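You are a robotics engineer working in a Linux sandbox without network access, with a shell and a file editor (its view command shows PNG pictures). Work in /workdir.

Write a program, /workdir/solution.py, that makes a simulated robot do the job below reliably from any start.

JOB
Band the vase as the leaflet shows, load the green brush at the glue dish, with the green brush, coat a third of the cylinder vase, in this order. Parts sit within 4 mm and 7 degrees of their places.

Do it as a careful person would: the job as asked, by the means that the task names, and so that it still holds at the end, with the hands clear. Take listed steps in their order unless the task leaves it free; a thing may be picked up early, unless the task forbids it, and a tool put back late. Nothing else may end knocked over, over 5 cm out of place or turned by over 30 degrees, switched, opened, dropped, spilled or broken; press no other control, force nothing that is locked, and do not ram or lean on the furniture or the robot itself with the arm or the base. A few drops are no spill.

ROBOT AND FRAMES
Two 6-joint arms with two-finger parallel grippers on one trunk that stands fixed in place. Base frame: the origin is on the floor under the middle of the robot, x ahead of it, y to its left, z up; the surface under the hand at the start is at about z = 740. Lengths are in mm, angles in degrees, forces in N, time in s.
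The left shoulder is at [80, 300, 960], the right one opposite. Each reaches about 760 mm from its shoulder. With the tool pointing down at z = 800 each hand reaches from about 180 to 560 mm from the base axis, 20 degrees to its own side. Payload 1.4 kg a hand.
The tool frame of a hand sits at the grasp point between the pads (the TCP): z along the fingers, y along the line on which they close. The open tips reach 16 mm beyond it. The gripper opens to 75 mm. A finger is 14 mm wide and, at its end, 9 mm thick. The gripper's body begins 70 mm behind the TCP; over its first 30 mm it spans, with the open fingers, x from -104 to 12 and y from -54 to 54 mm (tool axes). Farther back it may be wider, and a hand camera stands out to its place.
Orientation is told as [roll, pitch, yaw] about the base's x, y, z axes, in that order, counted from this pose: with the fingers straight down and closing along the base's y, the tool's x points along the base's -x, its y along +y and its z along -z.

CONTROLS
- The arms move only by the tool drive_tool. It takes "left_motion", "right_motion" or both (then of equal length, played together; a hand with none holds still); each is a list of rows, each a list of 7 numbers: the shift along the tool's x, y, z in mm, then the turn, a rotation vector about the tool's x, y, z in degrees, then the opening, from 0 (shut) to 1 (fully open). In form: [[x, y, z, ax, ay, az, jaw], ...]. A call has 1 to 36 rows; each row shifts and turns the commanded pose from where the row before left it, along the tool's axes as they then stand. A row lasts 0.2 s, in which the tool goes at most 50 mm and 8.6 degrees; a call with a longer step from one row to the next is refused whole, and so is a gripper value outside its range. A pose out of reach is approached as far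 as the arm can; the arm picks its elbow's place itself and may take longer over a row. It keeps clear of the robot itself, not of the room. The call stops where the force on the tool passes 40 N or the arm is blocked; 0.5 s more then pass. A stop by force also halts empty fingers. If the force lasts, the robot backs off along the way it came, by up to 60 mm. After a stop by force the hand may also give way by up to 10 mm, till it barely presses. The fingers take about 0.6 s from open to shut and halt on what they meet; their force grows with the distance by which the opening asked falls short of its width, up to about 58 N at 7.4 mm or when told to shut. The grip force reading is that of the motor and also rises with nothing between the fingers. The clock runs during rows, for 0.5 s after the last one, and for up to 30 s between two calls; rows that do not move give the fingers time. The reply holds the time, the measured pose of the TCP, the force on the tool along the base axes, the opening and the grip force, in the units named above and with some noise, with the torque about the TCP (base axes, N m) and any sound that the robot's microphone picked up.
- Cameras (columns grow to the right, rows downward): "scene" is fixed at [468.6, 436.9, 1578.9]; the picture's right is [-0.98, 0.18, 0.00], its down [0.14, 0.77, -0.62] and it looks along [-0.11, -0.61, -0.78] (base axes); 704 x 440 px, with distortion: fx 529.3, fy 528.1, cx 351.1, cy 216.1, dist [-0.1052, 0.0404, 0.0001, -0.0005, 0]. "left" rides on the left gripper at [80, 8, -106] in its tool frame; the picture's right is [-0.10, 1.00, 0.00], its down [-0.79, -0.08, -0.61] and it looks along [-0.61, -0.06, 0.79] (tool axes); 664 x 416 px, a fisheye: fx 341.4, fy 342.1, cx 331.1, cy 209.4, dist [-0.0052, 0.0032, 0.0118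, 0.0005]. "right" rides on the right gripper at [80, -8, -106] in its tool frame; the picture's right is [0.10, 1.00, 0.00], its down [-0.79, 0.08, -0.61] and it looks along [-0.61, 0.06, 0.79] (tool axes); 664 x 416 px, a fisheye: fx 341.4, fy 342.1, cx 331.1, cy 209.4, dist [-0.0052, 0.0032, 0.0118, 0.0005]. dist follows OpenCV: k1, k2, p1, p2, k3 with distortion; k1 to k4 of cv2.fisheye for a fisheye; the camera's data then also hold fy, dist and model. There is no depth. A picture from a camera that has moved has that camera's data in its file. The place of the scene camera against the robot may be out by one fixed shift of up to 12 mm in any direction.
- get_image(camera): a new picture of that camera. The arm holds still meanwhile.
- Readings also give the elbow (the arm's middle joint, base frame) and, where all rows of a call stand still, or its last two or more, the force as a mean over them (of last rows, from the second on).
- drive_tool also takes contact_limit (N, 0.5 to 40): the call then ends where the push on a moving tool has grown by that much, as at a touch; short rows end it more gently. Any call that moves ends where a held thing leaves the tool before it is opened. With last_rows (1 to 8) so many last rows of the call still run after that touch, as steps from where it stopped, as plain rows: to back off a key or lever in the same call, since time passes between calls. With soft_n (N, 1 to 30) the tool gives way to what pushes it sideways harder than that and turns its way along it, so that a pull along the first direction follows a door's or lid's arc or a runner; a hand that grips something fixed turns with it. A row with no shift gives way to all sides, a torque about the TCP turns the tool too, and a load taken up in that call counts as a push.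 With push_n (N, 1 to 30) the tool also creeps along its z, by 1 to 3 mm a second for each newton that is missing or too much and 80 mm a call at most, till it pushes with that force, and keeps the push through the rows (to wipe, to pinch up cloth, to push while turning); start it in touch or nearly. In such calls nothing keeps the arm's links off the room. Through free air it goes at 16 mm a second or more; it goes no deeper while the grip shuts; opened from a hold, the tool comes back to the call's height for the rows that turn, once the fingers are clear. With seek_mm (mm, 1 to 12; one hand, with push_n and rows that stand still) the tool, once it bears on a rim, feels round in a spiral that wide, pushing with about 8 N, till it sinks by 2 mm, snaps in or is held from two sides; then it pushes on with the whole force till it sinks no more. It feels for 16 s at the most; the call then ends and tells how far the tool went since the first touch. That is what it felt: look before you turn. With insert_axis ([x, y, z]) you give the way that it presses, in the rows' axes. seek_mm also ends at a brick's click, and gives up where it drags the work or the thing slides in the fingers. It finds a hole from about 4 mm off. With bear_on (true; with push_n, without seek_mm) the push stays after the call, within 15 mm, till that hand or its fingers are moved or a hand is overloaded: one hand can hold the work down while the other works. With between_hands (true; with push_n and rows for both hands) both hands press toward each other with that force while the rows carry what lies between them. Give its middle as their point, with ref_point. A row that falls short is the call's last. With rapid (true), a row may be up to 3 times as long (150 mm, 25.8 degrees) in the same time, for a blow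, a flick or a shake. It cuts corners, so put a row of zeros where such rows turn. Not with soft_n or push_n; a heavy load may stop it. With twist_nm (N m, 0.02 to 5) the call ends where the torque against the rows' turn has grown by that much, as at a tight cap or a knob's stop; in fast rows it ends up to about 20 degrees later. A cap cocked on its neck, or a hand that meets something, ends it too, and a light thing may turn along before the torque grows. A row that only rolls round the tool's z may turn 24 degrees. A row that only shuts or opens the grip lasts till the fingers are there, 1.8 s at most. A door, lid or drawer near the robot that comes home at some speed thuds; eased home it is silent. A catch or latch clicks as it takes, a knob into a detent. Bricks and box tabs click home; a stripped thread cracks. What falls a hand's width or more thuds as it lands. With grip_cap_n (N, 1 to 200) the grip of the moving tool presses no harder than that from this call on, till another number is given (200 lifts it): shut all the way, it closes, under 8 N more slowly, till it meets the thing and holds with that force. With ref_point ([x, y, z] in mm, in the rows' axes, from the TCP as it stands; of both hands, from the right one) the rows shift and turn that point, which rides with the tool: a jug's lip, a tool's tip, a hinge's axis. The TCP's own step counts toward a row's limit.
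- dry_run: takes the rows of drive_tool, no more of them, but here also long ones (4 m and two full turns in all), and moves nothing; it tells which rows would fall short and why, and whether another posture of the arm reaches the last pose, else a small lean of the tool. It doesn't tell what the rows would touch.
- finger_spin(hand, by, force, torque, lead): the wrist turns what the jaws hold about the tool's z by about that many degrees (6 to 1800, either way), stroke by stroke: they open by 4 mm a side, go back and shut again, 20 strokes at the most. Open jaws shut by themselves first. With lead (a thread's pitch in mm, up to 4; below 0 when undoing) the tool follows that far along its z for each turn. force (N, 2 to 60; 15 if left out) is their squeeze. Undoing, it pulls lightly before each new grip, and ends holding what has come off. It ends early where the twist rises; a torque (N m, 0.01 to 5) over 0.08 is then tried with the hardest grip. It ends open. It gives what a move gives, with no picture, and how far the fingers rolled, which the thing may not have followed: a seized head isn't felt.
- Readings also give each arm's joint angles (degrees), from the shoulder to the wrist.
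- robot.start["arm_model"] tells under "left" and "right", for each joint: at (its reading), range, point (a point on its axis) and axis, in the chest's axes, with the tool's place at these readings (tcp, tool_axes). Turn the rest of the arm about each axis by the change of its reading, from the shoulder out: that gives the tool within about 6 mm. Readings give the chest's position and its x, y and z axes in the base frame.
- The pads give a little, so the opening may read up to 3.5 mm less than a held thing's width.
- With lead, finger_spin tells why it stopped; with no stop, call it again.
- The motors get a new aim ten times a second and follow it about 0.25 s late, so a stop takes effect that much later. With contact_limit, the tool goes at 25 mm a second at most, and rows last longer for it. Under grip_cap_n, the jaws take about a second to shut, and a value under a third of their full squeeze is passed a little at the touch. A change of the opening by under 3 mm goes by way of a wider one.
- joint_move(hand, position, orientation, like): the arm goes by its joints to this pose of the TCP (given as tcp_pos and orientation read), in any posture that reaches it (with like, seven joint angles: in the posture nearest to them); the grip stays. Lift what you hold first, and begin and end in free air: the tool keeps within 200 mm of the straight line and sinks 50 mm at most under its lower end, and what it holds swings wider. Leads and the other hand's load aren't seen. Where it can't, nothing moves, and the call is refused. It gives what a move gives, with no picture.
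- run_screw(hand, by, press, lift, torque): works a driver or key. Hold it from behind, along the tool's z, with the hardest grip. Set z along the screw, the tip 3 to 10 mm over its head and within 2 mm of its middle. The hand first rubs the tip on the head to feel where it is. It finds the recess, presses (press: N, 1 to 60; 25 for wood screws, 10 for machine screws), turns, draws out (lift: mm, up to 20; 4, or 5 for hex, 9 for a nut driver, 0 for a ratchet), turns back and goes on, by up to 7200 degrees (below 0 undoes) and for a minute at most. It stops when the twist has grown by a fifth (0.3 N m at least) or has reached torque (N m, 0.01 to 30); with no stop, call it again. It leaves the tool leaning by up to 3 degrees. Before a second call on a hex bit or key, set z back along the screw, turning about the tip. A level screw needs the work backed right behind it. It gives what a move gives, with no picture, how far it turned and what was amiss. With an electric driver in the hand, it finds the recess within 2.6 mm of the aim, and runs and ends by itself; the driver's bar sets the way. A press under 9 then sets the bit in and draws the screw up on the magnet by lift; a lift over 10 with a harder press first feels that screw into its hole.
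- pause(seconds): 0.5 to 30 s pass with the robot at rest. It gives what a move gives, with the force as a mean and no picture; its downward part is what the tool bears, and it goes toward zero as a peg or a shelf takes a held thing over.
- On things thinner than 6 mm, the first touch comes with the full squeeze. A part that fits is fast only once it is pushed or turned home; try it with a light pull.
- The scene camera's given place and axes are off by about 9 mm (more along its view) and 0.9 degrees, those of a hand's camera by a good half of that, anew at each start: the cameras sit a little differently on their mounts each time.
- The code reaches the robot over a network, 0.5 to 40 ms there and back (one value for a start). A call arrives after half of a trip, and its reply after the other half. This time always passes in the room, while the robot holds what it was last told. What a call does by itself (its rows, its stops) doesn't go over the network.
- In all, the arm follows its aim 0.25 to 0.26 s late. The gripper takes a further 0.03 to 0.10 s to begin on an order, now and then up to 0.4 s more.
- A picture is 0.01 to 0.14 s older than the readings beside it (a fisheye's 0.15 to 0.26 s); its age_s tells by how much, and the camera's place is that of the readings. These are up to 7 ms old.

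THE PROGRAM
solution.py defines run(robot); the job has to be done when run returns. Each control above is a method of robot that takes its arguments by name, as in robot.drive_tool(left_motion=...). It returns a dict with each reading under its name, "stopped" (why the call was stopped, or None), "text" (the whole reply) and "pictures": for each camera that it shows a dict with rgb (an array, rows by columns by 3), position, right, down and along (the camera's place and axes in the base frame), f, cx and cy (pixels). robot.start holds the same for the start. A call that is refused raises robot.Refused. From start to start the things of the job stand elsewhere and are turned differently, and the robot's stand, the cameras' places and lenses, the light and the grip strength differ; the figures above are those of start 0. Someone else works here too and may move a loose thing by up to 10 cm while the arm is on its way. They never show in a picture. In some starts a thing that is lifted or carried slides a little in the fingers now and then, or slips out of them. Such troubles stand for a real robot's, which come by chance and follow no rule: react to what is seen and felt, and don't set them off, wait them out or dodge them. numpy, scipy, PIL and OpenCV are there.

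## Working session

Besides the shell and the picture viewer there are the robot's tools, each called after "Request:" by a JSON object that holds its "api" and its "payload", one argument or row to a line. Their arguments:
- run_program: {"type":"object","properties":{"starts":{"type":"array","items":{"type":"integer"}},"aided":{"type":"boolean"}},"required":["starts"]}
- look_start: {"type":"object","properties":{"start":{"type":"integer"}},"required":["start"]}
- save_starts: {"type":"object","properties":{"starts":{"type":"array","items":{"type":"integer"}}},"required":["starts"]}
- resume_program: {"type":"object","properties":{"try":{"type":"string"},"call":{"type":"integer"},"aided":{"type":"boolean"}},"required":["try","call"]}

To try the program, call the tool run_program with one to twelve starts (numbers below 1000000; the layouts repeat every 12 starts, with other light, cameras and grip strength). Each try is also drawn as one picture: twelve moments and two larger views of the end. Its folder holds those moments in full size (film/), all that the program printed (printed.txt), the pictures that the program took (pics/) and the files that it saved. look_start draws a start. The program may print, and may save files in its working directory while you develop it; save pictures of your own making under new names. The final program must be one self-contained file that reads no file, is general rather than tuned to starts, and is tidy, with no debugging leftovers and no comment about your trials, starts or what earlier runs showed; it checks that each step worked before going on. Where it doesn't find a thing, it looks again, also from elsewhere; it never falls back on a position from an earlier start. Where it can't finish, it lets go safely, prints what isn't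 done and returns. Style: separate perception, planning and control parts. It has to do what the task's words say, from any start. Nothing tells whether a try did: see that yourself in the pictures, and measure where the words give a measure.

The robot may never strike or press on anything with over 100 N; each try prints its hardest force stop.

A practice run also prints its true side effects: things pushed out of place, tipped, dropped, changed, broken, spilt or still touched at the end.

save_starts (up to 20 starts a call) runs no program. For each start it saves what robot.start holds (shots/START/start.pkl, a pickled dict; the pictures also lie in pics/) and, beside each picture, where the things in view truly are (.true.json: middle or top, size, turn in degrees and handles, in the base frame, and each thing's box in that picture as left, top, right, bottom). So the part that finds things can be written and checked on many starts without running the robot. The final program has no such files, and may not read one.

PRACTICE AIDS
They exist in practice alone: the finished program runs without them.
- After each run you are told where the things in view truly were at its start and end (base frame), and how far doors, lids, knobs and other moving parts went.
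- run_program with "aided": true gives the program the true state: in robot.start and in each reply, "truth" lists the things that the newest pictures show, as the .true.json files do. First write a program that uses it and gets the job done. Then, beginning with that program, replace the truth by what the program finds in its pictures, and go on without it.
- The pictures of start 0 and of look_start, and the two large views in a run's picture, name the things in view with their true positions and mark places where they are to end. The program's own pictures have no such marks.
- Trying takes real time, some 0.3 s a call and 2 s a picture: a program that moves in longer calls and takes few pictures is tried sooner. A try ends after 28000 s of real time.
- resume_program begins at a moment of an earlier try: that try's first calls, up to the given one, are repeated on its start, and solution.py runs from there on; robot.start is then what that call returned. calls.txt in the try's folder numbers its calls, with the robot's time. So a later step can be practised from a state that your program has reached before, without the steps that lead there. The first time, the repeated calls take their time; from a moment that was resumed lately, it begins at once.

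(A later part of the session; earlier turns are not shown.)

```bash
cd /workdir && cat src/50_room.py src/52_plans.py src/12_solids.py; cat /tmp/t2.py; cat /tmp/t7.py; cat tools/st.py
```

```text
# ======================================================================================
# Planning: what is in the way, and ways around it
# ======================================================================================

TABLE = block((-2000, -2000, 0), (2000, 2000, TABLE_Z))
TRUNK = [block((-300, -410, 858), (163, 410, 897)), block((-300, -200, 0), (110, 200, 860)), block((-150, -60, 890), (40, 60, 1700)),
         *(drum(58, 890, 1015).at(flat_pose(65, 300 * side, 0)) for side in (-1, 1))]
SELF_MARGIN, SELF_COMFORT = 12.0, 44.0


def ball_distance(points, balls):
    squares = dot(points, points)[..., None] - 2 * points @ balls[:, :3].T + dot(balls[:, :3], balls[:, :3])
    return (np.sqrt(np.abs(squares)) - balls[:, 3]).min(-1)


@dataclass
class Space:
    """The room as one arm finds it. `on_tool` is balls in its tool frame, `other_arm` balls in the base frame,
    and `shunned` the postures in which the arm has lately met with a setback."""
    calibration: Calibration
    hand: str
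    on_tool: np.ndarray
    ground: list
    solids: list
    other_arm: np.ndarray
    shunned: list

    def joints_for(self, tool, slack=0.0):
        return self.calibration.joints_for(self.hand, tool, slack=slack)

    def tool_at(self, joints):
        return self.calibration.frames(self.hand, joints)[..., 6, :, :]

    def balls_at(self, joints):
        return body_balls(self.calibration.frames(self.hand, joints), self.on_tool)

    def gaps(self, joints, grace=0.0):
        """The least gaps to the room and to the robot, for one posture or an array of them. Small parts may be nearer the ground by `grace`."""
        balls = self.balls_at(joints)
        centres, radii = balls[..., :3], balls[..., 3]
        room = [solid.distance(centres) + grace * (radii < 9.5) for solid in self.ground] + [solid.distance(centres) for solid in self.solids]
        robot, free = ball_distance(centres, self.other_arm), len(ARM_BALLS[1]) + len(ARM_BALLS[2])
        robot[..., free:] = np.min([robot[..., free:]] + [solid.distance(centres[..., free:, :]) for solid in TRUNK], axis=0)
        return (np.min(room, axis=0) - radii).min(-1), (robot - radii).min(-1)

    def clearance(self, joints):
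        """The least gap to anything, less the margin that the robot keeps to itself."""
        room, robot = self.gaps(joints)
        return np.minimum(room, robot - SELF_MARGIN)

    def setbacks_near(self, postures):
        return sum(np.any(joint_travel(postures - joints) < 10) for joints in self.shunned)

    def effort(self, tools, least_gap=4.0, grace=0.0):
        """How awkward some poses of the tool are together: infinite where one is out of reach or too near something."""
        postures = []
        for tool in tools:
            postures.append(self.joints_for(tool))
            if postures[-1] is None:
                return math.inf
        postures = np.array(postures)
        room, robot = (gaps.min() for gaps in self.gaps(postures, grace))
        if room < least_gap or robot < SELF_MARGIN:
            return math.inf
        cramped = np.maximum((8, 8, 25, 10, 12, 8) - joint_margins(postures).min(0), 0).sum()
        twisted = np.abs(postures[:, 4:] - JOINT_ZERO[4:]).mean(0) @ (2, 1)
        return max(least_gap + 18 - room, 0) + 1.3 * max(SELF_COMFORT - robot, 0) + 0.6 * cramped + 0.04 * twisted + 25 * self.setbacks_near(postures)

    def in_sight(self, eye, point):
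        """Whether nothing stands between an eye and the surroundings of a point."""
        sight = np.linspace(eye, point + 75 * unit(eye - point), 14)
        gaps = [solid.distance(sight) for solid in self.solids + TRUNK if solid.opaque] + [ball_distance(sight, self.other_arm)]
        return np.min(gaps) > 15

    def line(self, start, tool, slack=1.5):
        """Postures that take the tool straight from a posture to a pose, or None."""
        origin = self.tool_at(start)
        step = difference(tool, origin)
        count = math.ceil(max(length(step[:3]) / 12, length(step[3:]) / 4, 1))
        path = [start] + [self.joints_for(blend(origin, tool, k / count), slack) for k in range(1, count + 1)]
        return None if any(joints is None for joints in path) else np.array(path)

    def is_clear(self, corners, margin):
        """Whether a way keeps its margin, which may shrink toward ends that are themselves near something."""
        path = spaced(np.array(corners), 1.5)
        gaps = self.clearance(path)
        travel = np.r_[0, np.cumsum(joint_travel(np.diff(path, axis=0)))]
        needed = np.minimum(gaps[0] - 1.5 + 0.7 * travel, gaps[-1] - 1.5 + 0.7 * (travel[-1] - travel))
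        return bool(np.all(gaps >= np.minimum(needed, margin)))

    def route(self, start, goal):
        """A short clear way between two postures, with a smaller margin only where it must be; or None."""
        rng = np.random.default_rng(0)
        for margin, scatter in itertools.product((22, 15, 9), (8, 16, 30)):
            if self.is_clear([start, goal], margin):
                return spaced(np.array([start, goal]), 2.0)
            shares = np.sort(rng.uniform(0, 1, (150, 2, 1)), axis=1)
            bends = rng.normal(0, scatter, (150, 1, 6)) + rng.normal(0, scatter / 2, (150, 2, 6)) + scatter * UPWARD
            stops = np.clip(start + (goal - start) * shares + bends, JOINT_LOW, JOINT_HIGH)
            ways = [np.array([start, *pair, goal]) for pair in stops[self.clearance(stops).min(1) > margin]]
            for way in sorted(ways, key=lambda w: joint_travel(np.diff(w, axis=0)).sum())[:40]:
                if self.is_clear(way, margin):
                    return spaced(way, 2.0)
        return None


UPWARD = np.array([0, -0.7, -0.2, 0.3, 0, 0])


def joint_travel(change):
    """How far a change of posture moves the hand, counted in degrees of the shoulder."""
    return np.linalg.norm(change * np.array([1, 1, 1, 0.6, 0.5, 0.3]), axis=-1)


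def spaced(corners, spacing):
    """Postures at even steps along a way that is given by its corners."""
    legs = [np.linspace(a, b, math.ceil(joint_travel(b - a) / spacing + 1e-6) + 1)[1:] for a, b in zip(corners, corners[1:])]
    return np.vstack([corners[:1], *legs])


# ======================================================================================
# Planning: where to look from
# ======================================================================================

def bearing_from(hand, point):
    return heading(np.asarray(point) - (60, 300 * SIDE[hand], 0))


def viewpoints(space, point, distance, elevation, bearing=None, leeway=math.inf):
    """Postures from which the hand's camera has a point in plain view, those nearest to the wish first and shunned ones last."""
    mount = space.calibration.mount[space.hand]
    aim = mount[:3, :3] @ turn(15 * X) @ Z
    ahead = bearing_from(space.hand, point)
    bearing = ahead if bearing is None else bearing
    options = itertools.product(ahead + np.arange(-100, 101, 12.5), range(-30, 70, 8), (1.0, 1.2, 1.45, 1.8))
    options = [(abs(wrap(yaw - bearing)) * 0.6 + abs(67 - tilt - elevation) + 60 * (farther - 1), yaw, tilt, farther) for yaw, tilt, farther in options]
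    shunned = []
    for _, yaw, tilt, farther in sorted(option for option in options if option[0] < leeway):
        rotation = tool_rotation(yaw, tilt)
        eye = point - rotation @ aim * distance * farther
        joints = space.joints_for(pose(rotation, eye - rotation @ mount[:3, 3]))
        if joints is not None and np.all(joint_margins(joints) > (3, 3, 18, 3, 3, 3)) and space.clearance(joints) > 25 and space.in_sight(eye, point):
            if space.setbacks_near(joints):
                shunned.append(joints)
            else:
                yield joints
    yield from shunned


def parking_pose(hand):
    return pose(tool_rotation(0), (275, 320 * SIDE[hand], 985))


def lookouts(board, near, free):
    """The rounds of a search, each a list of looks: hand, point, distance and elevation. Only free hands look near a last known place."""
    rounds = [(("right", 0, 0, 380, 55), ("right", 170, -20, 330, 75), ("left", 0, 0, 380, 55), ("left", -250, 0, 330, 55)),
              (("left", -120, -90, 300, 70), ("left", -330, 110, 300, 45), ("right", 220, 90, 300, 60)),
              (("right", -120, 100, 330, 45), ("right", 260, -90, 300, 80), ("left", 120, -110, 330, 60))]
    if near is not None:
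        yield [(hand, near, 320, 55) for hand in free] + [(hand, near + 90 * Z, 300, 25) for hand in free if len(free) == 1]
    for looks in rounds:
        yield [(hand, carry(board, (x, y, 0)), distance, elevation) for hand, x, y, distance, elevation in looks]


@dataclass
class Solid:
    """A box, or a cylinder about z with the radius half[0], centred on its frame."""
    frame: np.ndarray
    half: np.ndarray
    round: bool = False
    opaque: bool = True

    def distance(self, points):
        p = np.abs(local(self.frame, points))
        if self.round:
            p = np.stack([np.hypot(p[..., 0], p[..., 1]), np.zeros(p.shape[:-1]), p[..., 2]], -1)
        beyond = p - self.half
        outside = np.maximum(beyond, 0)
        return np.sqrt(dot(outside, outside)) + np.minimum(beyond.max(-1), 0)

    def at(self, frame):
        return replace(self, frame=frame @ self.frame)


def block(low, high):
    return Solid(pose(position=np.add(low, high) / 2), np.subtract(high, low) / 2)


def drum(radius, bottom, top):
    return Solid(pose(position=(bottom + top) / 2 * Z), np.array([radius, radius, (top - bottom) / 2]), True)


exec(open('/workdir/tools/st.py').read())
import re
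src=open('/workdir/src/56_brushwork.py').read()
f=src[src.index('def plan_handover'):src.index('def tip_frame')].replace("return (frame, grasp) if least < math.inf else None","return (frame, grasp, least, len(options), sum(e[0]<math.inf for e in efforts))")
exec(f)
def pens(devs):
    poses=[(pose(turn((PEN_TILT - 180) * Y) @ turn((roll+d) * X), -3 * X) @ pose(position=-PEN_STATION * X), d) for roll in (90, -90) for d in devs]
    return [Grasp(h, (3.5, 11.0), abs(d)/4, 40.0, PAINTER, 70.0, END_ON_SPREAD, True) for h,d in poses]
run,n=sys.argv[1],int(sys.argv[2])
job=state(run,n); job.arms['left'].shunned.clear(); job.arms['right'].shunned.clear()
for tilt in (5,18,30):
  base=inverse(pose(tool_rotation(180,tilt),(10,0,0))@pose(position=-8*Z))
  g=Grasp(base,(6,14),0,34.,HELPER)
  for roll in (-40,-20,0,20,40):
    h=replace(g,in_hand=base@pose(turn(roll*X)))
    fr,gr,e,no,nf=plan_handover(h,pens([0]),job.empty_space)
    print(tilt,roll,None if e==math.inf else P(fr),round(e,1),no,nf,flush=True)
exec(open('/workdir/tools/st.py').read())
import re
def green(v,b,st):
    pts=carry(b,np.outer(st,X)); rgb=v.sample(v.rgb,v.project(pts)); return np.log((rgb[:,1]+.01)/(rgb[:,0]+.01)), v.sees(pts)
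for folder in sorted(sum((glob.glob(f'/workdir/runs/{r}*') for r in sys.argv[1:]),[])):
    ns=[int(m.group(1)) for m in re.finditer(r'offered V(\d+) ',open(folder+'/log.txt').read())]
    if not ns: continue
    for v,n in zip(views_of(os.path.basename(folder),ns),ns):
        S=Scene(); S.places=dict(v.places); S.places[BRUSH]=v.shot['places']['brush']; giver=OTHER[v.cam]
        b=S.offered(v,v.shot['tools'][giver],PASSING_SPREAD[giver])
        if b is None: print(folder[-8:],n,'None'); continue
        g,s=green(v,b,np.arange(-100,36,8))
        print(folder[-8:],n,v.cam[0],f'{np.mean(g[s]>0.12):.2f} {np.median(g[s]):.2f} n{s.sum()} |',' '.join(f'{x:.1f}' if k else '-' for x,k in zip(g,s)),flush=True)
# exec this, then: job = state('041_start119', 703)
exec(open('/workdir/tools/show.py').read().split("if __name__")[0])
def state(run, n):
    class U(pickle.Unpickler):
        def persistent_load(s, p): return None if p == 'robot' else globals()[p[1:]] if p[0] == 'C' else next(k for k in KINDS if k.name == p[1:])
    return U(open(glob.glob(f'/workdir/runs/{run}*')[0] + f'/state_{n}.pkl', 'rb')).load()
def moves(run): return {d['n']: d for d in map(json.loads, open(glob.glob(f'/workdir/runs/{run}*')[0] + '/moves.jsonl'))}
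def P(T): return f'<{T[0,3]:.0f},{T[1,3]:.0f},{T[2,3]:.0f} t{tilt_of(T):.0f} y{heading(T[:3,0]):.0f}>'
```

```bash
cd /workdir && ls runs/041_start119*/ | head -50 | tr '\n' ' '; echo; grep -n "Setback" runs/041_start119*/log.txt | head -20; cat src/35_shapes.py | head -150
```

```text
calls.txt film film.png log.txt moves.jsonl pics printed.txt shots.pkl solution.py state_116.pkl state_14.pkl state_144.pkl state_150.pkl state_158.pkl state_164.pkl state_169.pkl state_174.pkl state_179.pkl state_185.pkl state_191.pkl state_197.pkl state_203.pkl state_209.pkl state_215.pkl state_221.pkl state_227.pkl state_235.pkl state_241.pkl state_248.pkl state_253.pkl state_258.pkl state_264.pkl state_270.pkl state_276.pkl state_281.pkl state_287.pkl state_289.pkl state_3.pkl state_315.pkl state_321.pkl state_329.pkl state_335.pkl state_340.pkl state_345.pkl state_350.pkl state_355.pkl state_360.pkl state_365.pkl state_370.pkl state_375.pkl 
737: 245  508.1 PRINT Setback in 'coat a third of the vase': the left hand cannot reach that far.
2063: 645 1407.3 PRINT Setback in 'check the banded vase': the lipped band does not sit in its place.
2108: 657 1434.8 PRINT Setback in 'check the banded vase': the lipped band does not sit in its place.
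2123: 663 1448.2 PRINT Setback in 'seat the lipped band': the lipped band is not where it was.
2178: 701 1535.4 PRINT Setback in 'find the things': the lipped band cannot be found.
2233: 741 1634.2 PRINT Setback in 'find the things': the lipped band cannot be found.

# ======================================================================================
# Perception: what the things look like
# ======================================================================================

TABLE_Z = 740.0
BOARD_Z, BOARD_HALF, BOARD_RIM = 748.0, np.array([200.0, 110.0]), 2.2


def finger_shape(hand, opening):
    """The fingers' outline as the hand's camera sees it, in the tool frame."""
    outer = np.array([(7.5, 2.1, 13.4), (7.5, 6.8, -12.7), (7.5, 22.5, -50.5)])
    inner = np.array([(0.1, 0, 15.4), (-4.1, 0, 15.2), (-16.4, 0, 1.6), (-43.1, 0, -39.0)])
    tip = np.array([(7.5, 0.3, 13.7), (7.5, 1.7, 13.7)])
    style = dict(change=BRIGHTER, contrast=0.04)
    lines = []
    for side in (-1, 1):
        for corners, counts, outward in ((outer, (12, 24), side * Y), (inner, (4, 12, 10), -side * Y), (tip, (3,), Z)):
            corners = (corners + opening / 2 * Y) * [1, side, 1]
            lines += [Outline.line(a, b, count, outward, **style) for a, b, count in zip(corners, corners[1:], counts)]
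    side = SIDE[hand]
    lines.append(Outline.line((7.5, side * (opening / 2 - 15), -63.9), (7.5, side * (opening / 2 - 30), -63.9), 8, Z, **style))
    lines.append(Outline.line((0.6, -side, -70.55), (0.6, -13 * side, -70.55), 8, Z, **style))
    outline = Outline.join(lines)
    return lambda eye: outline


def rectangle_sides(half):
    corners = np.c_[np.multiply(half, [[1, 1], [-1, 1], [-1, -1], [1, -1]]), np.zeros(4)]
    return [(a, b, np.cross(unit(b - a), Z)) for a, b in zip(corners, np.roll(corners, -1, axis=0))]


def board_shape(eye):
    """The board's far edges against the table and the near edges of its felt; the frame is on its top."""
    lines = []
    for a, b, outward in rectangle_sides(BOARD_HALF):
        count = int(length(b - a) / 6)
        if (eye - a) @ outward > -0.1 * eye[2]:
            inset = BOARD_RIM * outward
            lines.append(Outline.line(a - inset, b - inset, count, outward, change=-BLUER, contrast=0.015))
        else:
            lines.append(Outline.line(a, b, count, outward, change=unit(BRIGHTER - BLUER), contrast=0.04))
    return Outline.join(lines)


NEAR, FAR, ROUND = (0, 80), (80, 180), (0, 180)


def circle(eye, radius, z, count, arc=ROUND, **style):
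    """A circle about z, or the part of it that lies between two angles from the eye's side."""
    turns = (np.arange(count) + 0.5) / count * 360 - 180
    angles = (heading(eye) + turns[(abs(turns) >= arc[0]) & (abs(turns) <= arc[1])]) * RAD
    outward = np.c_[np.cos(angles), np.sin(angles), np.zeros(len(angles))]
    return Outline.of(radius * outward + z * Z, np.cross(Z, outward), outward, **style)


def flanks(eye, radius, bottom, top, count, **style):
    """The two lines along which the eye grazes a cylinder about z."""
    spread = math.degrees(math.acos(min(radius / max(math.hypot(eye[0], eye[1]), 1e-6), 1)))
    sides = [direction(heading(eye) + sign * spread) for sign in (-1, 1)]
    return Outline.join(Outline.line(radius * side + bottom * Z, radius * side + top * Z, count, side, keep=spread > 45, **style)
                        for side in sides)


def elevation_of(eye, z):
    return math.degrees(math.atan2(eye[2] - z, math.hypot(eye[0], eye[1])))


def band_shape(height, rim, bore):
    def shape(eye):
        above = elevation_of(eye, height)
        return Outline.join([
            flanks(eye, 29.5, 2, height - 2, 4 if above > 25 else 8, contrast=0.025),
            circle(eye, 29.5, 0, 36, NEAR, contrast=0.02, keep=above < 68),
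            circle(eye, rim, height, 44, NEAR, change=-BRIGHTER, contrast=0.03, keep=above > 8),
            circle(eye, rim, height, 44, FAR if above > 0 else NEAR, contrast=0.03),
            circle(eye, bore, height, 44, change=BRIGHTER, contrast=0.03, keep=above > 14)])
    return shape


def vase_shape(eye):
    above = elevation_of(eye, 145)
    glass = dict(change=unit(BRIGHTER + BLUER), contrast=0.02)
    return Outline.join([
        flanks(eye, 25.1, 3, 142, 24, **glass),
        circle(eye, 24.3, 0, 40, NEAR if elevation_of(eye, 0) > 0 else FAR, contrast=0.015),
        circle(eye, 22.0, 8.7, 30, NEAR if elevation_of(eye, 8.7) > 0 else FAR, **glass),
        circle(eye, 25.2, 145, 40, FAR if above > 0 else NEAR, contrast=0.015),
        circle(eye, 24.8, 145, 40, NEAR, change=-BRIGHTER, contrast=0.012, keep=above > 8)])


def pedestal_shape(eye):
    above = elevation_of(eye, 64)
    return Outline.join([
        circle(eye, 51.6, 0, 64, NEAR, contrast=0.015),
        circle(eye, 51.5, 5.9, 64, (80, 125), contrast=0.015),
        flanks(eye, 31.0, 50, 62, 4, contrast=0.015),
        circle(eye, 30.1, 47.7, 30, NEAR, change=BRIGHTER, contrast=0.012),
        circle(eye, 31.2, 64, 44, FAR, contrast=0.015, keep=above > 5),
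        circle(eye, 31.2, 64, 44, NEAR, change=-BRIGHTER, contrast=0.012, keep=above > 12),
        circle(eye, 25.1, 64, 44, FAR, change=BRIGHTER, contrast=0.015, keep=above > 18),
        circle(eye, 26.1, 50.6, 44, (115, 180), change=-BRIGHTER, contrast=0.015, keep=above > 25)])


def lathed(sections):
    """Points on a body along x, from its elliptic sections: x, half width and half thickness."""
    angles = np.arange(20) * 18 * RAD
    return (np.array(sections, float)[:, None] * np.c_[np.ones(20), np.cos(angles), np.sin(angles)]).reshape(-1, 3)


def silhouette(eye, bodies, count):
    """The outline that some convex bodies around the origin show together. Each is given by its points and its style."""
    sight = unit(-eye)
    side = unit(np.cross(sight, X + 1e-3 * Y))

    def flat(points):
        return ((points - eye) @ np.c_[side, np.cross(sight, side)] / ((points - eye) @ sight)[:, None]).astype(np.float32)

    hulls = [points[cv2.convexHull(flat(points), returnPoints=False)[:, 0]] for points, _ in bodies]
    spans = [np.linalg.norm(unit(np.roll(hull, -1, axis=0) - eye) - unit(hull - eye), axis=1) ** 0.7 for hull in hulls]
    spacing, outlines = sum(span.sum() for span in spans) / count, []
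    for hull, span, (_, style) in zip(hulls, spans, bodies):
        ends = np.cumsum(span)
        marks = np.arange(spacing / 2, ends[-1], spacing)
        edge = np.searchsorted(ends, marks)
        along = (np.roll(hull, -1, axis=0) - hull)[edge]
        points = hull[edge] + along * (1 - (ends[edge] - marks) / span[edge])[:, None]
        outward = unit(np.cross(along, points - eye))
        others = [flat(other) for other in hulls if other is not hull]
        clear = [all(cv2.pointPolygonTest(other, point.tolist(), False) < 0 for other in others) for point in flat(points + 0.3 * outward)]
        outlines.append(Outline.of(points, unit(along), outward, keep=np.array(clear, bool), **style))
    return Outline.join(outlines)


HANDLE = lathed([(x, radius, radius) for x, radius in ((-106.2, 0.9), (-104.2, 2.2), (-69, 3.62), (-29, 4.92), (11, 5.58), (43.2, 4.9))])
FERRULE = lathed([(43.2, 4.35, 4.35), (80.3, 9.6, 2.2)])
BRISTLES = lathed([(80.3, 9.6, 2.2), (94, 10.9, 2.2), (106.2, 10.1, 0.8)])
BRUSH_TIP, BRUSH_HALF_WIDTH, HANDLE_RADIUS = 106.0, 10.0, 5.4


def brush_shape(eye):
    """The brush, with x toward its bristles and z across their flat face."""
    across = unit(np.cross(X, eye))
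    collar = 43.2 * X + 4.5 * np.cross(across, X)
    end_on = abs(unit(eye - collar)[0]) > 0.85
    plain = dict(contrast=0.02)
    green, gold = (plain, plain) if end_on else (dict(change=-GREENER, contrast=0.012), dict(change=BLUER, contrast=0.025))
    return Outline.join([silhouette(eye, [(HANDLE, green), (FERRULE, gold), (BRISTLES, plain)], 130),
                         Outline.line(collar - 2.5 * across, collar + 2.5 * across, 5, X, change=-BLUER, contrast=0.025, keep=not end_on)])
```

```bash
cd /workdir && cat src/30_view.py | sed -n 1,273p; cat src/60_control.py
```

```text
# ======================================================================================
# Perception: pictures and outlines
# ======================================================================================

OPPONENT = np.array([[0.33, 0.45, 0.22], [-0.9, 0.0, 0.9], [-0.5, 1.0, -0.5]], np.float32)
ANY, BRIGHTER, BLUER, GREENER = np.zeros(3), X, Y, Z
PIXEL_SPREAD, CHANCE_SUPPORT = 1.0, 0.2


class View:
    """One picture, with its camera's lens and pose and the gradients that outlines are matched to."""

    def __init__(self, picture):
        left, _, right = np.linalg.svd(np.column_stack([picture["right"], picture["down"], picture["along"]]))
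        self.given = pose(left @ right, picture["position"])
        self.pose, self.posture = self.given, None
        self.focal = np.array([picture["f"], picture.get("fy", picture["f"])])
        self.centre = np.array([picture["cx"], picture["cy"]])
        self.lens = np.r_[picture.get("dist", []), np.zeros(5)]
        self.fisheye = picture.get("model") == "fisheye"
        rgb = np.asarray(picture["rgb"], np.float32)
        self.height, self.width = rgb.shape[:2]
        brightness = rgb.min(axis=2)
        low, high = np.percentile(brightness, [86, 98])
        bright = rgb[(brightness >= low) & (brightness <= high)]
        unclipped = bright[bright.max(axis=1) < 252]
        self.white = np.maximum(np.median(unclipped if len(unclipped) > 500 else bright, axis=0), 20)
        self.rgb = cv2.GaussianBlur(rgb / self.white, (0, 0), 0.5)
        self.colour = self.rgb @ OPPONENT.T
        self.colour[..., 1:] = cv2.GaussianBlur(self.colour[..., 1:], (0, 0), 0.9)
        gain = 1 / (8 * np.sqrt(np.maximum(cv2.blur(self.colour[..., 0], (7, 7)), 0.15)))[..., None]
        self.dx = cv2.Sobel(self.colour, cv2.CV_32F, 1, 0) * gain
        self.dy = cv2.Sobel(self.colour, cv2.CV_32F, 0, 1) * gain
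        self.free = np.zeros((self.height, self.width), np.uint8)
        self.free[2:-2, 2:-2] = 1
        self.open_to = np.full((self.height, self.width), 9999, np.float32)

    @property
    def eye(self):
        return self.pose[:3, 3]

    def project(self, points):
        """Pixels of points in the base frame; points out of the lens's field go far outside."""
        p = local(self.pose, points)
        across = np.hypot(p[..., 0], p[..., 1]) + 1e-9
        angle = np.arctan2(across, p[..., 2])
        k = self.lens
        if self.fisheye:
            a = np.minimum(angle, 1.35) ** 2
            plane = p[..., :2] * (angle * (1 + a * (k[0] + a * (k[1] + a * (k[2] + a * k[3])))) / across)[..., None]
        else:
            plane = p[..., :2] * (np.tan(np.minimum(angle, 1.1)) / across)[..., None]
            x, y = plane[..., 0], plane[..., 1]
            r = x * x + y * y
            skew = np.stack([2 * k[2] * x * y + k[3] * (r + 2 * x * x), k[2] * (r + 2 * y * y) + 2 * k[3] * x * y], -1)
            r = np.minimum(r, 1.0)
            plane = plane * (1 + r * (k[0] + r * (k[1] + r * k[4])))[..., None] + skew
        return plane * self.focal + self.centre

    def rays(self, pixels):
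        """Unit directions, in the base frame, in which these pixels look."""
        plane = (np.asarray(pixels, float) - self.centre) / self.focal
        bent = np.linalg.norm(plane, axis=-1) + 1e-9
        true, k = bent, self.lens
        for _ in range(8):
            a = true * true
            true = bent / (1 + a * (k[0] + a * (k[1] + (a * (k[2] + a * k[3]) if self.fisheye else a * k[4]))))
        angle = true if self.fisheye else np.arctan(true)
        ray = np.concatenate([plane * (np.sin(angle) / bent)[..., None], np.cos(angle)[..., None]], -1)
        return ray @ self.pose[:3, :3].T

    def on_level(self, pixels, z):
        rays = self.rays(pixels)
        return self.eye + rays * ((z - self.eye[2]) / np.minimum(rays[..., 2], -1e-3))[..., None]

    def sample(self, image, pixels, smooth=True):
        """Values of an image of this view at pixels of any shape; zero outside of it."""
        flat = np.asarray(pixels, np.float32).reshape(-1, 2)
        count = len(flat)
        grid = np.zeros((count // 1024 + 1, 1024, 2), np.float32)
        grid.reshape(-1, 2)[:count] = flat
        values = cv2.remap(image, grid, None, cv2.INTER_LINEAR if smooth else cv2.INTER_NEAREST)
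        return values.reshape(grid.size // 2, -1)[:count].reshape(np.shape(pixels)[:-1] + image.shape[2:])

    def sees(self, points, pixels=None):
        pixels = self.project(points) if pixels is None else pixels
        offsets = points - self.eye
        return self.sample(self.open_to * self.free, pixels, smooth=False) ** 2 > dot(offsets, offsets)

    def hide(self, points, margin=2):
        """Mark what a convex body covers as not to be looked at."""
        pixels = np.clip(self.project(points), -2000, 2000)
        hull = cv2.convexHull(np.round(pixels).astype(np.int32))
        cv2.fillConvexPoly(self.free, hull, 0)
        cv2.polylines(self.free, [hull], True, 0, 2 * margin + 1)

    def hide_behind_balls(self, balls):
        """Mark what lies behind some balls (x, y, z, radius) as not in sight."""
        seen = local(self.pose, balls[:, :3])
        distances = np.linalg.norm(seen, axis=1)
        radii = 1.15 * self.focal[0] * balls[:, 3] / (distances if self.fisheye else seen[:, 2]) + 1
        pixels = self.project(balls[:, :3])
        for k in np.argsort(-distances):
            if seen[k, 2] > balls[k, 3]:
                cv2.circle(self.open_to, np.round(pixels[k]).astype(int).tolist(), round(radii[k]), float(distances[k]), -1)

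    def hide_behind_boxes(self, boxes):
        """Mark what lies behind some boxes as not in sight."""
        rays = self.rays(np.mgrid[1.5:self.width:4, 1.5:self.height:4].T)
        for box in boxes:
            origin, ways = local(box.frame, self.eye), rays @ box.frame[:3, :3] + 1e-9
            walls = np.array([-box.half - origin, box.half - origin])[:, None, None] / ways
            entering, leaving = walls.min(0).max(-1), walls.max(0).min(-1)
            distances = np.where((entering > 0) & (entering < leaving), entering, 9999).astype(np.float32)
            self.open_to = np.minimum(self.open_to, cv2.resize(distances, self.free.shape[::-1], interpolation=cv2.INTER_NEAREST))

    def edge_strength(self, pixels, normals, change):
        """How much of an edge lies across the normals: of the given change of colour, or of any if that is zero."""
        dx, dy = self.sample(self.dx, pixels), self.sample(self.dy, pixels)
        nx, ny = normals[..., :1].astype(np.float32), normals[..., 1:].astype(np.float32)
        across, along = dx * nx + dy * ny, dy * nx - dx * ny
        any_change = np.sqrt(dot(across, across)) - 0.7 * np.sqrt(dot(along, along))
        this_change = dot(across, change) - 0.7 * np.abs(dot(along, change))
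        strength = np.where(change.any(axis=-1), this_change, any_change)
        return np.maximum(strength, 0) * self.sample(self.free, pixels, smooth=False)


@dataclass
class Outline:
    """Points on a thing's visible edges, in its own frame.

    `change` is how the colour changes toward the side that `outward` points to, and `contrast` is
    the edge strength from which an edge counts as half sure."""
    points: np.ndarray
    tangents: np.ndarray
    outward: np.ndarray
    change: np.ndarray
    contrast: np.ndarray

    @staticmethod
    def of(points, tangents, outward, change=ANY, contrast=0.015, keep=True):
        count = len(points)
        parts = [np.broadcast_to(v, (count, 3)) for v in (points, tangents, outward, change)]
        parts.append(np.broadcast_to(contrast, count))
        return Outline(*(part[np.broadcast_to(keep, count)] for part in parts))

    @staticmethod
    def line(a, b, count, outward, **style):
        share = (np.arange(count)[:, None] + 0.5) / count
        a, b = np.asarray(a, float), np.asarray(b, float)
        return Outline.of(a + (b - a) * share, unit(b - a), outward, **style)

    @staticmethod
    def join(outlines):
        return Outline(*(np.concatenate(parts) for parts in zip(*(vars(o).values() for o in outlines))))

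    def only(self, keep):
        return Outline(*(part[keep] for part in vars(self).values()))

    def at(self, frame):
        rotation = frame[:3, :3].T
        return replace(self, points=carry(frame, self.points), tangents=self.tangents @ rotation, outward=self.outward @ rotation)

    def in_view(self, view, frame):
        """The points' places, their pixels, and the picture's outward normals there."""
        points = carry(frame, self.points)
        pixels = view.project(points)
        along = unit(view.project(points + 0.5 * self.tangents @ frame[:3, :3].T) - pixels)
        normals = np.stack([along[:, 1], -along[:, 0]], axis=1)
        beyond = view.project(points + 0.5 * self.outward @ frame[:3, :3].T) - pixels
        return points, pixels, normals * np.where((beyond * normals).sum(1) < 0, -1, 1)[:, None]


@dataclass
class Match:
    """A pose fitted to pictures: `support` is the share of the seen outline that met an edge."""
    pose: np.ndarray
    support: float = 0.0
    seen: int = 0
    information: np.ndarray = field(default_factory=lambda: np.zeros((6, 6)))

    @property
    def evidence(self):
        """How many more outline points met an edge than would by chance; it ranks rival poses of one thing."""
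        return (self.support - CHANCE_SUPPORT) * self.seen

    @property
    def merit(self):
        """How far the match stands out from chance."""
        return self.evidence / math.sqrt(self.seen + 1e-9)

    def outdoes(self, other):
        return self.evidence > 1.1 * max(other.evidence, 0) + 1.5

    def covariance_at(self, point, prior):
        """How uncertain the fit leaves a point of the thing."""
        about = transport(self.pose[:3, 3], point)[:3]
        return about @ np.linalg.solve(np.eye(6) + prior @ self.information / PIXEL_SPREAD ** 2, prior) @ about.T


def edges_near(view, outline, frame, covariance, peaks=5):
    """For each outline point: its pixel shift per step of the frame, and the edges along its normal."""
    points, pixels, normals = outline.in_view(view, frame)
    slope = np.stack([((view.project(points + 0.2 * axis) - pixels) * normals).sum(1) for axis in (X, Y, Z)], 1) / 0.2
    jacobian = np.c_[slope, np.cross(points - frame[:3, 3], slope) * RAD]
    visible = view.sees(points, pixels)
    jacobian, pixels, normals, outline = jacobian[visible], pixels[visible], normals[visible], outline.only(visible)
    if not visible.any():
        return jacobian, np.zeros((0, peaks)), np.zeros((0, peaks))
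    reach = np.clip(2.5 * np.sqrt(np.einsum("ni,ij,nj->n", jacobian, covariance, jacobian)) + 2, 3, 60)
    offsets = np.arange(-math.ceil(reach.max()), math.ceil(reach.max()) + 0.5)
    probes = pixels[:, None] + offsets[:, None] * normals[:, None]
    tangents = normals[:, None, ::-1] * [1, -1]
    profile = sum(view.edge_strength(probes + side * tangents, normals[:, None], outline.change[:, None])
                  for side in (-1, 0, 1)) / 3
    before, here, after = profile[:, :-2], profile[:, 1:-1], profile[:, 2:]
    places = offsets[1:-1] + 0.5 * (before - after) / np.minimum(before - 2 * here + after, -1e-9)
    crest = (here >= before) & (here > after) & (np.abs(offsets[1:-1]) <= reach[:, None])
    sureness = crest * here ** 2 / (here ** 2 + outline.contrast[:, None] ** 2)
    best = np.argsort(-sureness, axis=1)[:, :peaks]
    sureness = np.take_along_axis(sureness, best, 1)
    return jacobian, np.where(sureness > 0, np.take_along_axis(places, best, 1), 0), sureness


def best_step(jacobian, places, sureness, mean, covariance, tries):
    """The step, near `mean`, that lays most outline points on edges. Also gives each point's weight."""
    precision = np.linalg.inv(covariance)
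    draws = np.random.default_rng(0).standard_normal((tries, 6)) @ np.linalg.cholesky(covariance).T
    steps = np.vstack([np.zeros(6), mean, mean + draws])
    spread = float(np.sqrt(np.einsum("ni,ij,nj->n", jacobian, covariance, jacobian).mean()))
    widths = np.geomspace(max(spread / 3, 1.0) if tries else 1.0, 0.6, 7)
    for width, kept in zip(widths, (60, 30, 15, 8, 4, 2, 1)):
        for _ in range(2):
            gaps = places - (steps @ jacobian.T)[..., None]
            votes = sureness * np.exp(-0.5 * np.minimum((gaps / width) ** 2, 40))
            pick = votes.argmax(2)[..., None]
            weights = np.take_along_axis(votes, pick, 2)[..., 0]
            cost = 0.5 * np.einsum("ki,ij,kj->k", steps - mean, precision, steps - mean)
            order = np.argsort(cost - weights.sum(1))[:kept]
            weights, aims = weights[order], places[np.arange(len(places)), pick[order, :, 0]]
            normal = np.einsum("kn,ni,nj->kij", weights / width ** 2, jacobian, jacobian, optimize=True) + precision
            right = (weights * aims / width ** 2) @ jacobian + precision @ mean
            steps = np.linalg.solve(normal, right[..., None])[..., 0]
    return steps[0], weights[0]


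def align(views, shape, guess, spread, tries=300):
    """Fit a shape's pose to the edges in some views.

    shape(eye) gives the Outline as seen from a point in the shape's frame. spread is the guess's
    uncertainty: six standard deviations or their covariance."""
    covariance = np.diag(np.square(spread)) if np.ndim(spread) == 1 else spread
    covariance = covariance + 1e-6 * np.eye(6)
    match = Match(guess)
    for scale, draws in ((1.0, tries), (0.1, tries // 3), (0.0, 0)):
        frame = match.pose
        found = [edges_near(v, shape(local(frame, v.eye)), frame, covariance * scale) for v in views]
        jacobian, places, sureness = (np.concatenate(part) for part in zip(*found))
        if len(jacobian) < 8:
            return Match(guess)
        step, weights = best_step(jacobian, places, sureness, difference(guess, frame), covariance, draws)
        match = Match(nudged(frame, step), float(weights.mean()), len(weights), (jacobian.T * weights) @ jacobian)
    return match



def spread_about(pivot, spread, frame):
    """Covariance of a frame that shifts and turns with these standard deviations in a pivot's frame."""
    about = transport(pivot[:3, 3], frame[:3, 3]) @ np.kron(np.eye(2), pivot[:3, :3])
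    return about @ np.diag(np.square(spread)) @ about.T


# ======================================================================================
# Control: one arm
# ======================================================================================

ROW_TIME, ROW_SHIFT, ROW_TURN, ROWS_PER_CALL = 0.2, 49.0, 8.4, 36
JOINT_SPEED = np.array([40.0, 30.0, 30.0, 45.0, 45.0, 45.0])
FRICTION = np.array([0.38, 0.0, 0.8, 0.55, 0.62, 0.68])
FRICTION_PER_NM = np.array([0.0, 0.165, 0.0, 0.0, 0.0, 0.0])
RESTING_LEAD = 0.3
LIMIT_RESERVE = np.array([2.0, 2.0, 4.0, 1.2, 3.0, 2.0])
JOINT_GIVE = np.array([0.72, 0.72, 0.72, 5.7, 5.7, 5.7])
SHOULDER, SHOULDER_LAG = 1, 0.45


class Setback(Exception):
    """A step has not gone as planned."""


class Arm:
    """Drives one arm. Its joints stick, so the command has to lead each of them by its friction."""

    def __init__(self, robot, hand, listeners):
        self.robot, self.hand, self.listeners = robot, hand, listeners
        self.joints = self.opening = None
        self.read(robot.start)
        self.command = self.joints
        self.jaw = FULL_OPENING
        self.side = np.zeros(6)
        self.bias = np.zeros(6)
        self.extra_friction = np.zeros(6)
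        self.held = self.in_hand = self.grasp = None
        self.goal, self.shunned = self.joints, []
        listeners.append(self.read)

    @property
    def posture(self):
        return Posture(self.hand, self.joints, self.side, self.opening)

    @property
    def angles(self):
        """The joints' angles as they would read without backlash."""
        return self.joints - BACKLASH * self.side

    def read(self, reply):
        joints = solve_joints(self.hand, read_pose(reply, self.hand), slack=30)
        self.joints = self.joints if joints is None else joints
        self.opening = reply[self.hand + "_opening"]

    def friction(self, joints):
        return FRICTION + self.extra_friction + FRICTION_PER_NM * np.abs(gravity_torques(link_frames(self.hand, joints)))

    def offset(self, joints):
        """How far the command has to stand from a posture to hold it, with the load in the hand."""
        if self.held is None:
            return self.bias
        frames = link_frames(self.hand, joints)
        levers = joint_jacobian(frames, self.held.middle(frames[6] @ self.in_hand))[2] / RAD / 1000
        return self.bias + JOINT_GIVE * self.held.weight * levers

    def rows(self, commands):
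        """Rows of drive_tool that pass through these postures, and the posture at the end of each."""
        rows, ends, last = [], [], self.command
        for command in np.clip(commands, JOINT_LOW - LIMIT_RESERVE, JOINT_HIGH + LIMIT_RESERVE):
            whole = difference(tool_pose(self.hand, command), tool_pose(self.hand, last))
            count = math.ceil(1.02 * max(length(whole[:3]) / ROW_SHIFT, length(whole[3:]) / ROW_TURN, 0.1))
            for end in np.linspace(last, command, count + 1)[1:]:
                step = inverse(tool_pose(self.hand, last)) @ tool_pose(self.hand, end)
                rows.append([*step[:3, 3].tolist(), *turn_vector(step[:3, :3]).tolist(), self.jaw / FULL_OPENING])
                ends.append(end)
                last = end
        return rows, ends

    def play(self, commands):
        """Send postures to the robot as they are."""
        rows, ends = self.rows(commands)
        for first in range(0, len(rows), ROWS_PER_CALL):
            batch = slice(first, first + ROWS_PER_CALL)
            try:
                reply = self.robot.drive_tool(**{self.hand + "_motion": rows[batch]})
            except self.robot.Refused as refusal:
                raise Setback(f"a move of the {self.hand} arm was refused: {refusal}") from refusal
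            for listener in self.listeners:
                listener(reply)
            self.command = ends[batch][-1]
            if reply["stopped"] or "out of reach" in reply["text"]:
                self.take_over(reply)
                raise Setback(f"the {self.hand} arm stopped: {reply['stopped'] or 'it cannot go there'}")

    def take_over(self, reply):
        """Command the arm to where a reply has it, after the robot has changed the command on its own."""
        self.command = self.joints
        with contextlib.suppress(self.robot.Refused):
            self.read(self.robot.joint_move(hand=self.hand, position=reply[self.hand + "_tcp_pos"], orientation=reply[self.hand + "_orientation"]))

    def wait(self, rows=2):
        self.play([self.command] * rows)

    def timed(self, path, speed):
        """A posture for each row along a path, with a gentle start and end, and how each joint is turning there."""
        tools = tool_pose(self.hand, path)
        steps = np.array([difference(b, a) for a, b in zip(tools, tools[1:])])
        seconds = np.max([np.linalg.norm(steps[:, :3], axis=1) / speed, np.linalg.norm(steps[:, 3:], axis=1) / min(38, speed / 3),
                          (np.abs(np.diff(path, axis=0)) / JOINT_SPEED).max(1)], axis=0)
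        clock = np.r_[0, np.cumsum(seconds + 1e-6)]
        count = math.ceil(clock[-1] / ROW_TIME) + (2 if speed > 60 else 0)
        pace = np.minimum(np.minimum(np.arange(count), np.arange(count)[::-1]) + 1, 3 if speed > 60 else 1)
        times = np.r_[0, np.cumsum(pace)] / pace.sum() * clock[-1]
        postures = np.column_stack([np.interp(times, clock, angles) for angles in path.T])
        return postures[1:], np.tanh(np.diff(postures, axis=0) * (count / 0.2) * (pace.mean() / pace)[:, None])

    def follow(self, path, speed=210.0, free=True):
        """Move along a path of postures and come to rest at its end. A move in free air also teaches the arm's sag."""
        self.goal = path[-1]
        postures, turning = self.timed(path, speed)
        friction = self.friction(postures)
        commands = postures + [self.offset(joints) for joints in postures] + (friction + BACKLASH) * turning
        side = np.clip(self.side + turning.sum(0) * 0.5, -1, 1)
        self.side = np.where(np.abs(turning[-1]) > 0.5, np.sign(turning[-1]), side)
        take_up = path[0] + self.offset(path[0]) + 0.7 * friction[0] * turning[0]
        goal = postures[-1] + BACKLASH * self.side
        self.play([take_up, *commands, commands[-1], goal + self.offset(goal) + RESTING_LEAD * friction[-1] * self.side])
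        if free and np.abs(goal - self.joints).max() > 1.5:
            self.wait()
        elif free:
            short = (goal - self.joints) * (np.abs(turning[-1]) > 0.9)
            self.bias = self.bias + 0.5 * short
            self.extra_friction = self.extra_friction + 0.08 * short * self.side

    def wiggle(self, joints, angles):
        """Bring a few joints to their angles in spite of friction, by a swing about them that dies away."""
        centre, swing = self.command.copy(), np.zeros(6)
        centre[joints] = angles + self.offset(self.joints)[joints]
        swing[joints] = self.friction(self.joints)[joints]
        self.side = np.where(swing > 0, 0, self.side)
        self.play([centre + swing * size * (-1) ** k for k, size in enumerate(np.linspace(2.8, 1.0, 12))] + [centre] * 2)

    def turn_shoulder(self, angle):
        """Turn the shoulder alone, slowly, while friction holds the other joints still."""
        lead = math.copysign(self.friction(self.joints)[SHOULDER], angle)
        start = self.joints[SHOULDER] + self.offset(self.joints)[SHOULDER] + lead
        end = start + angle + math.copysign(SHOULDER_LAG, angle)
        angles = np.r_[np.linspace(start, end, math.ceil(abs(end - start) / 0.35) + 1), end, end - 0.7 * lead]
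        commands = np.tile(self.command, (len(angles), 1))
        commands[:, SHOULDER] = angles
        self.side = np.where(np.arange(6) == SHOULDER, np.sign(angle), self.side)
        self.play(commands)

    def grip(self, opening):
        self.jaw = opening
        self.wait()
```

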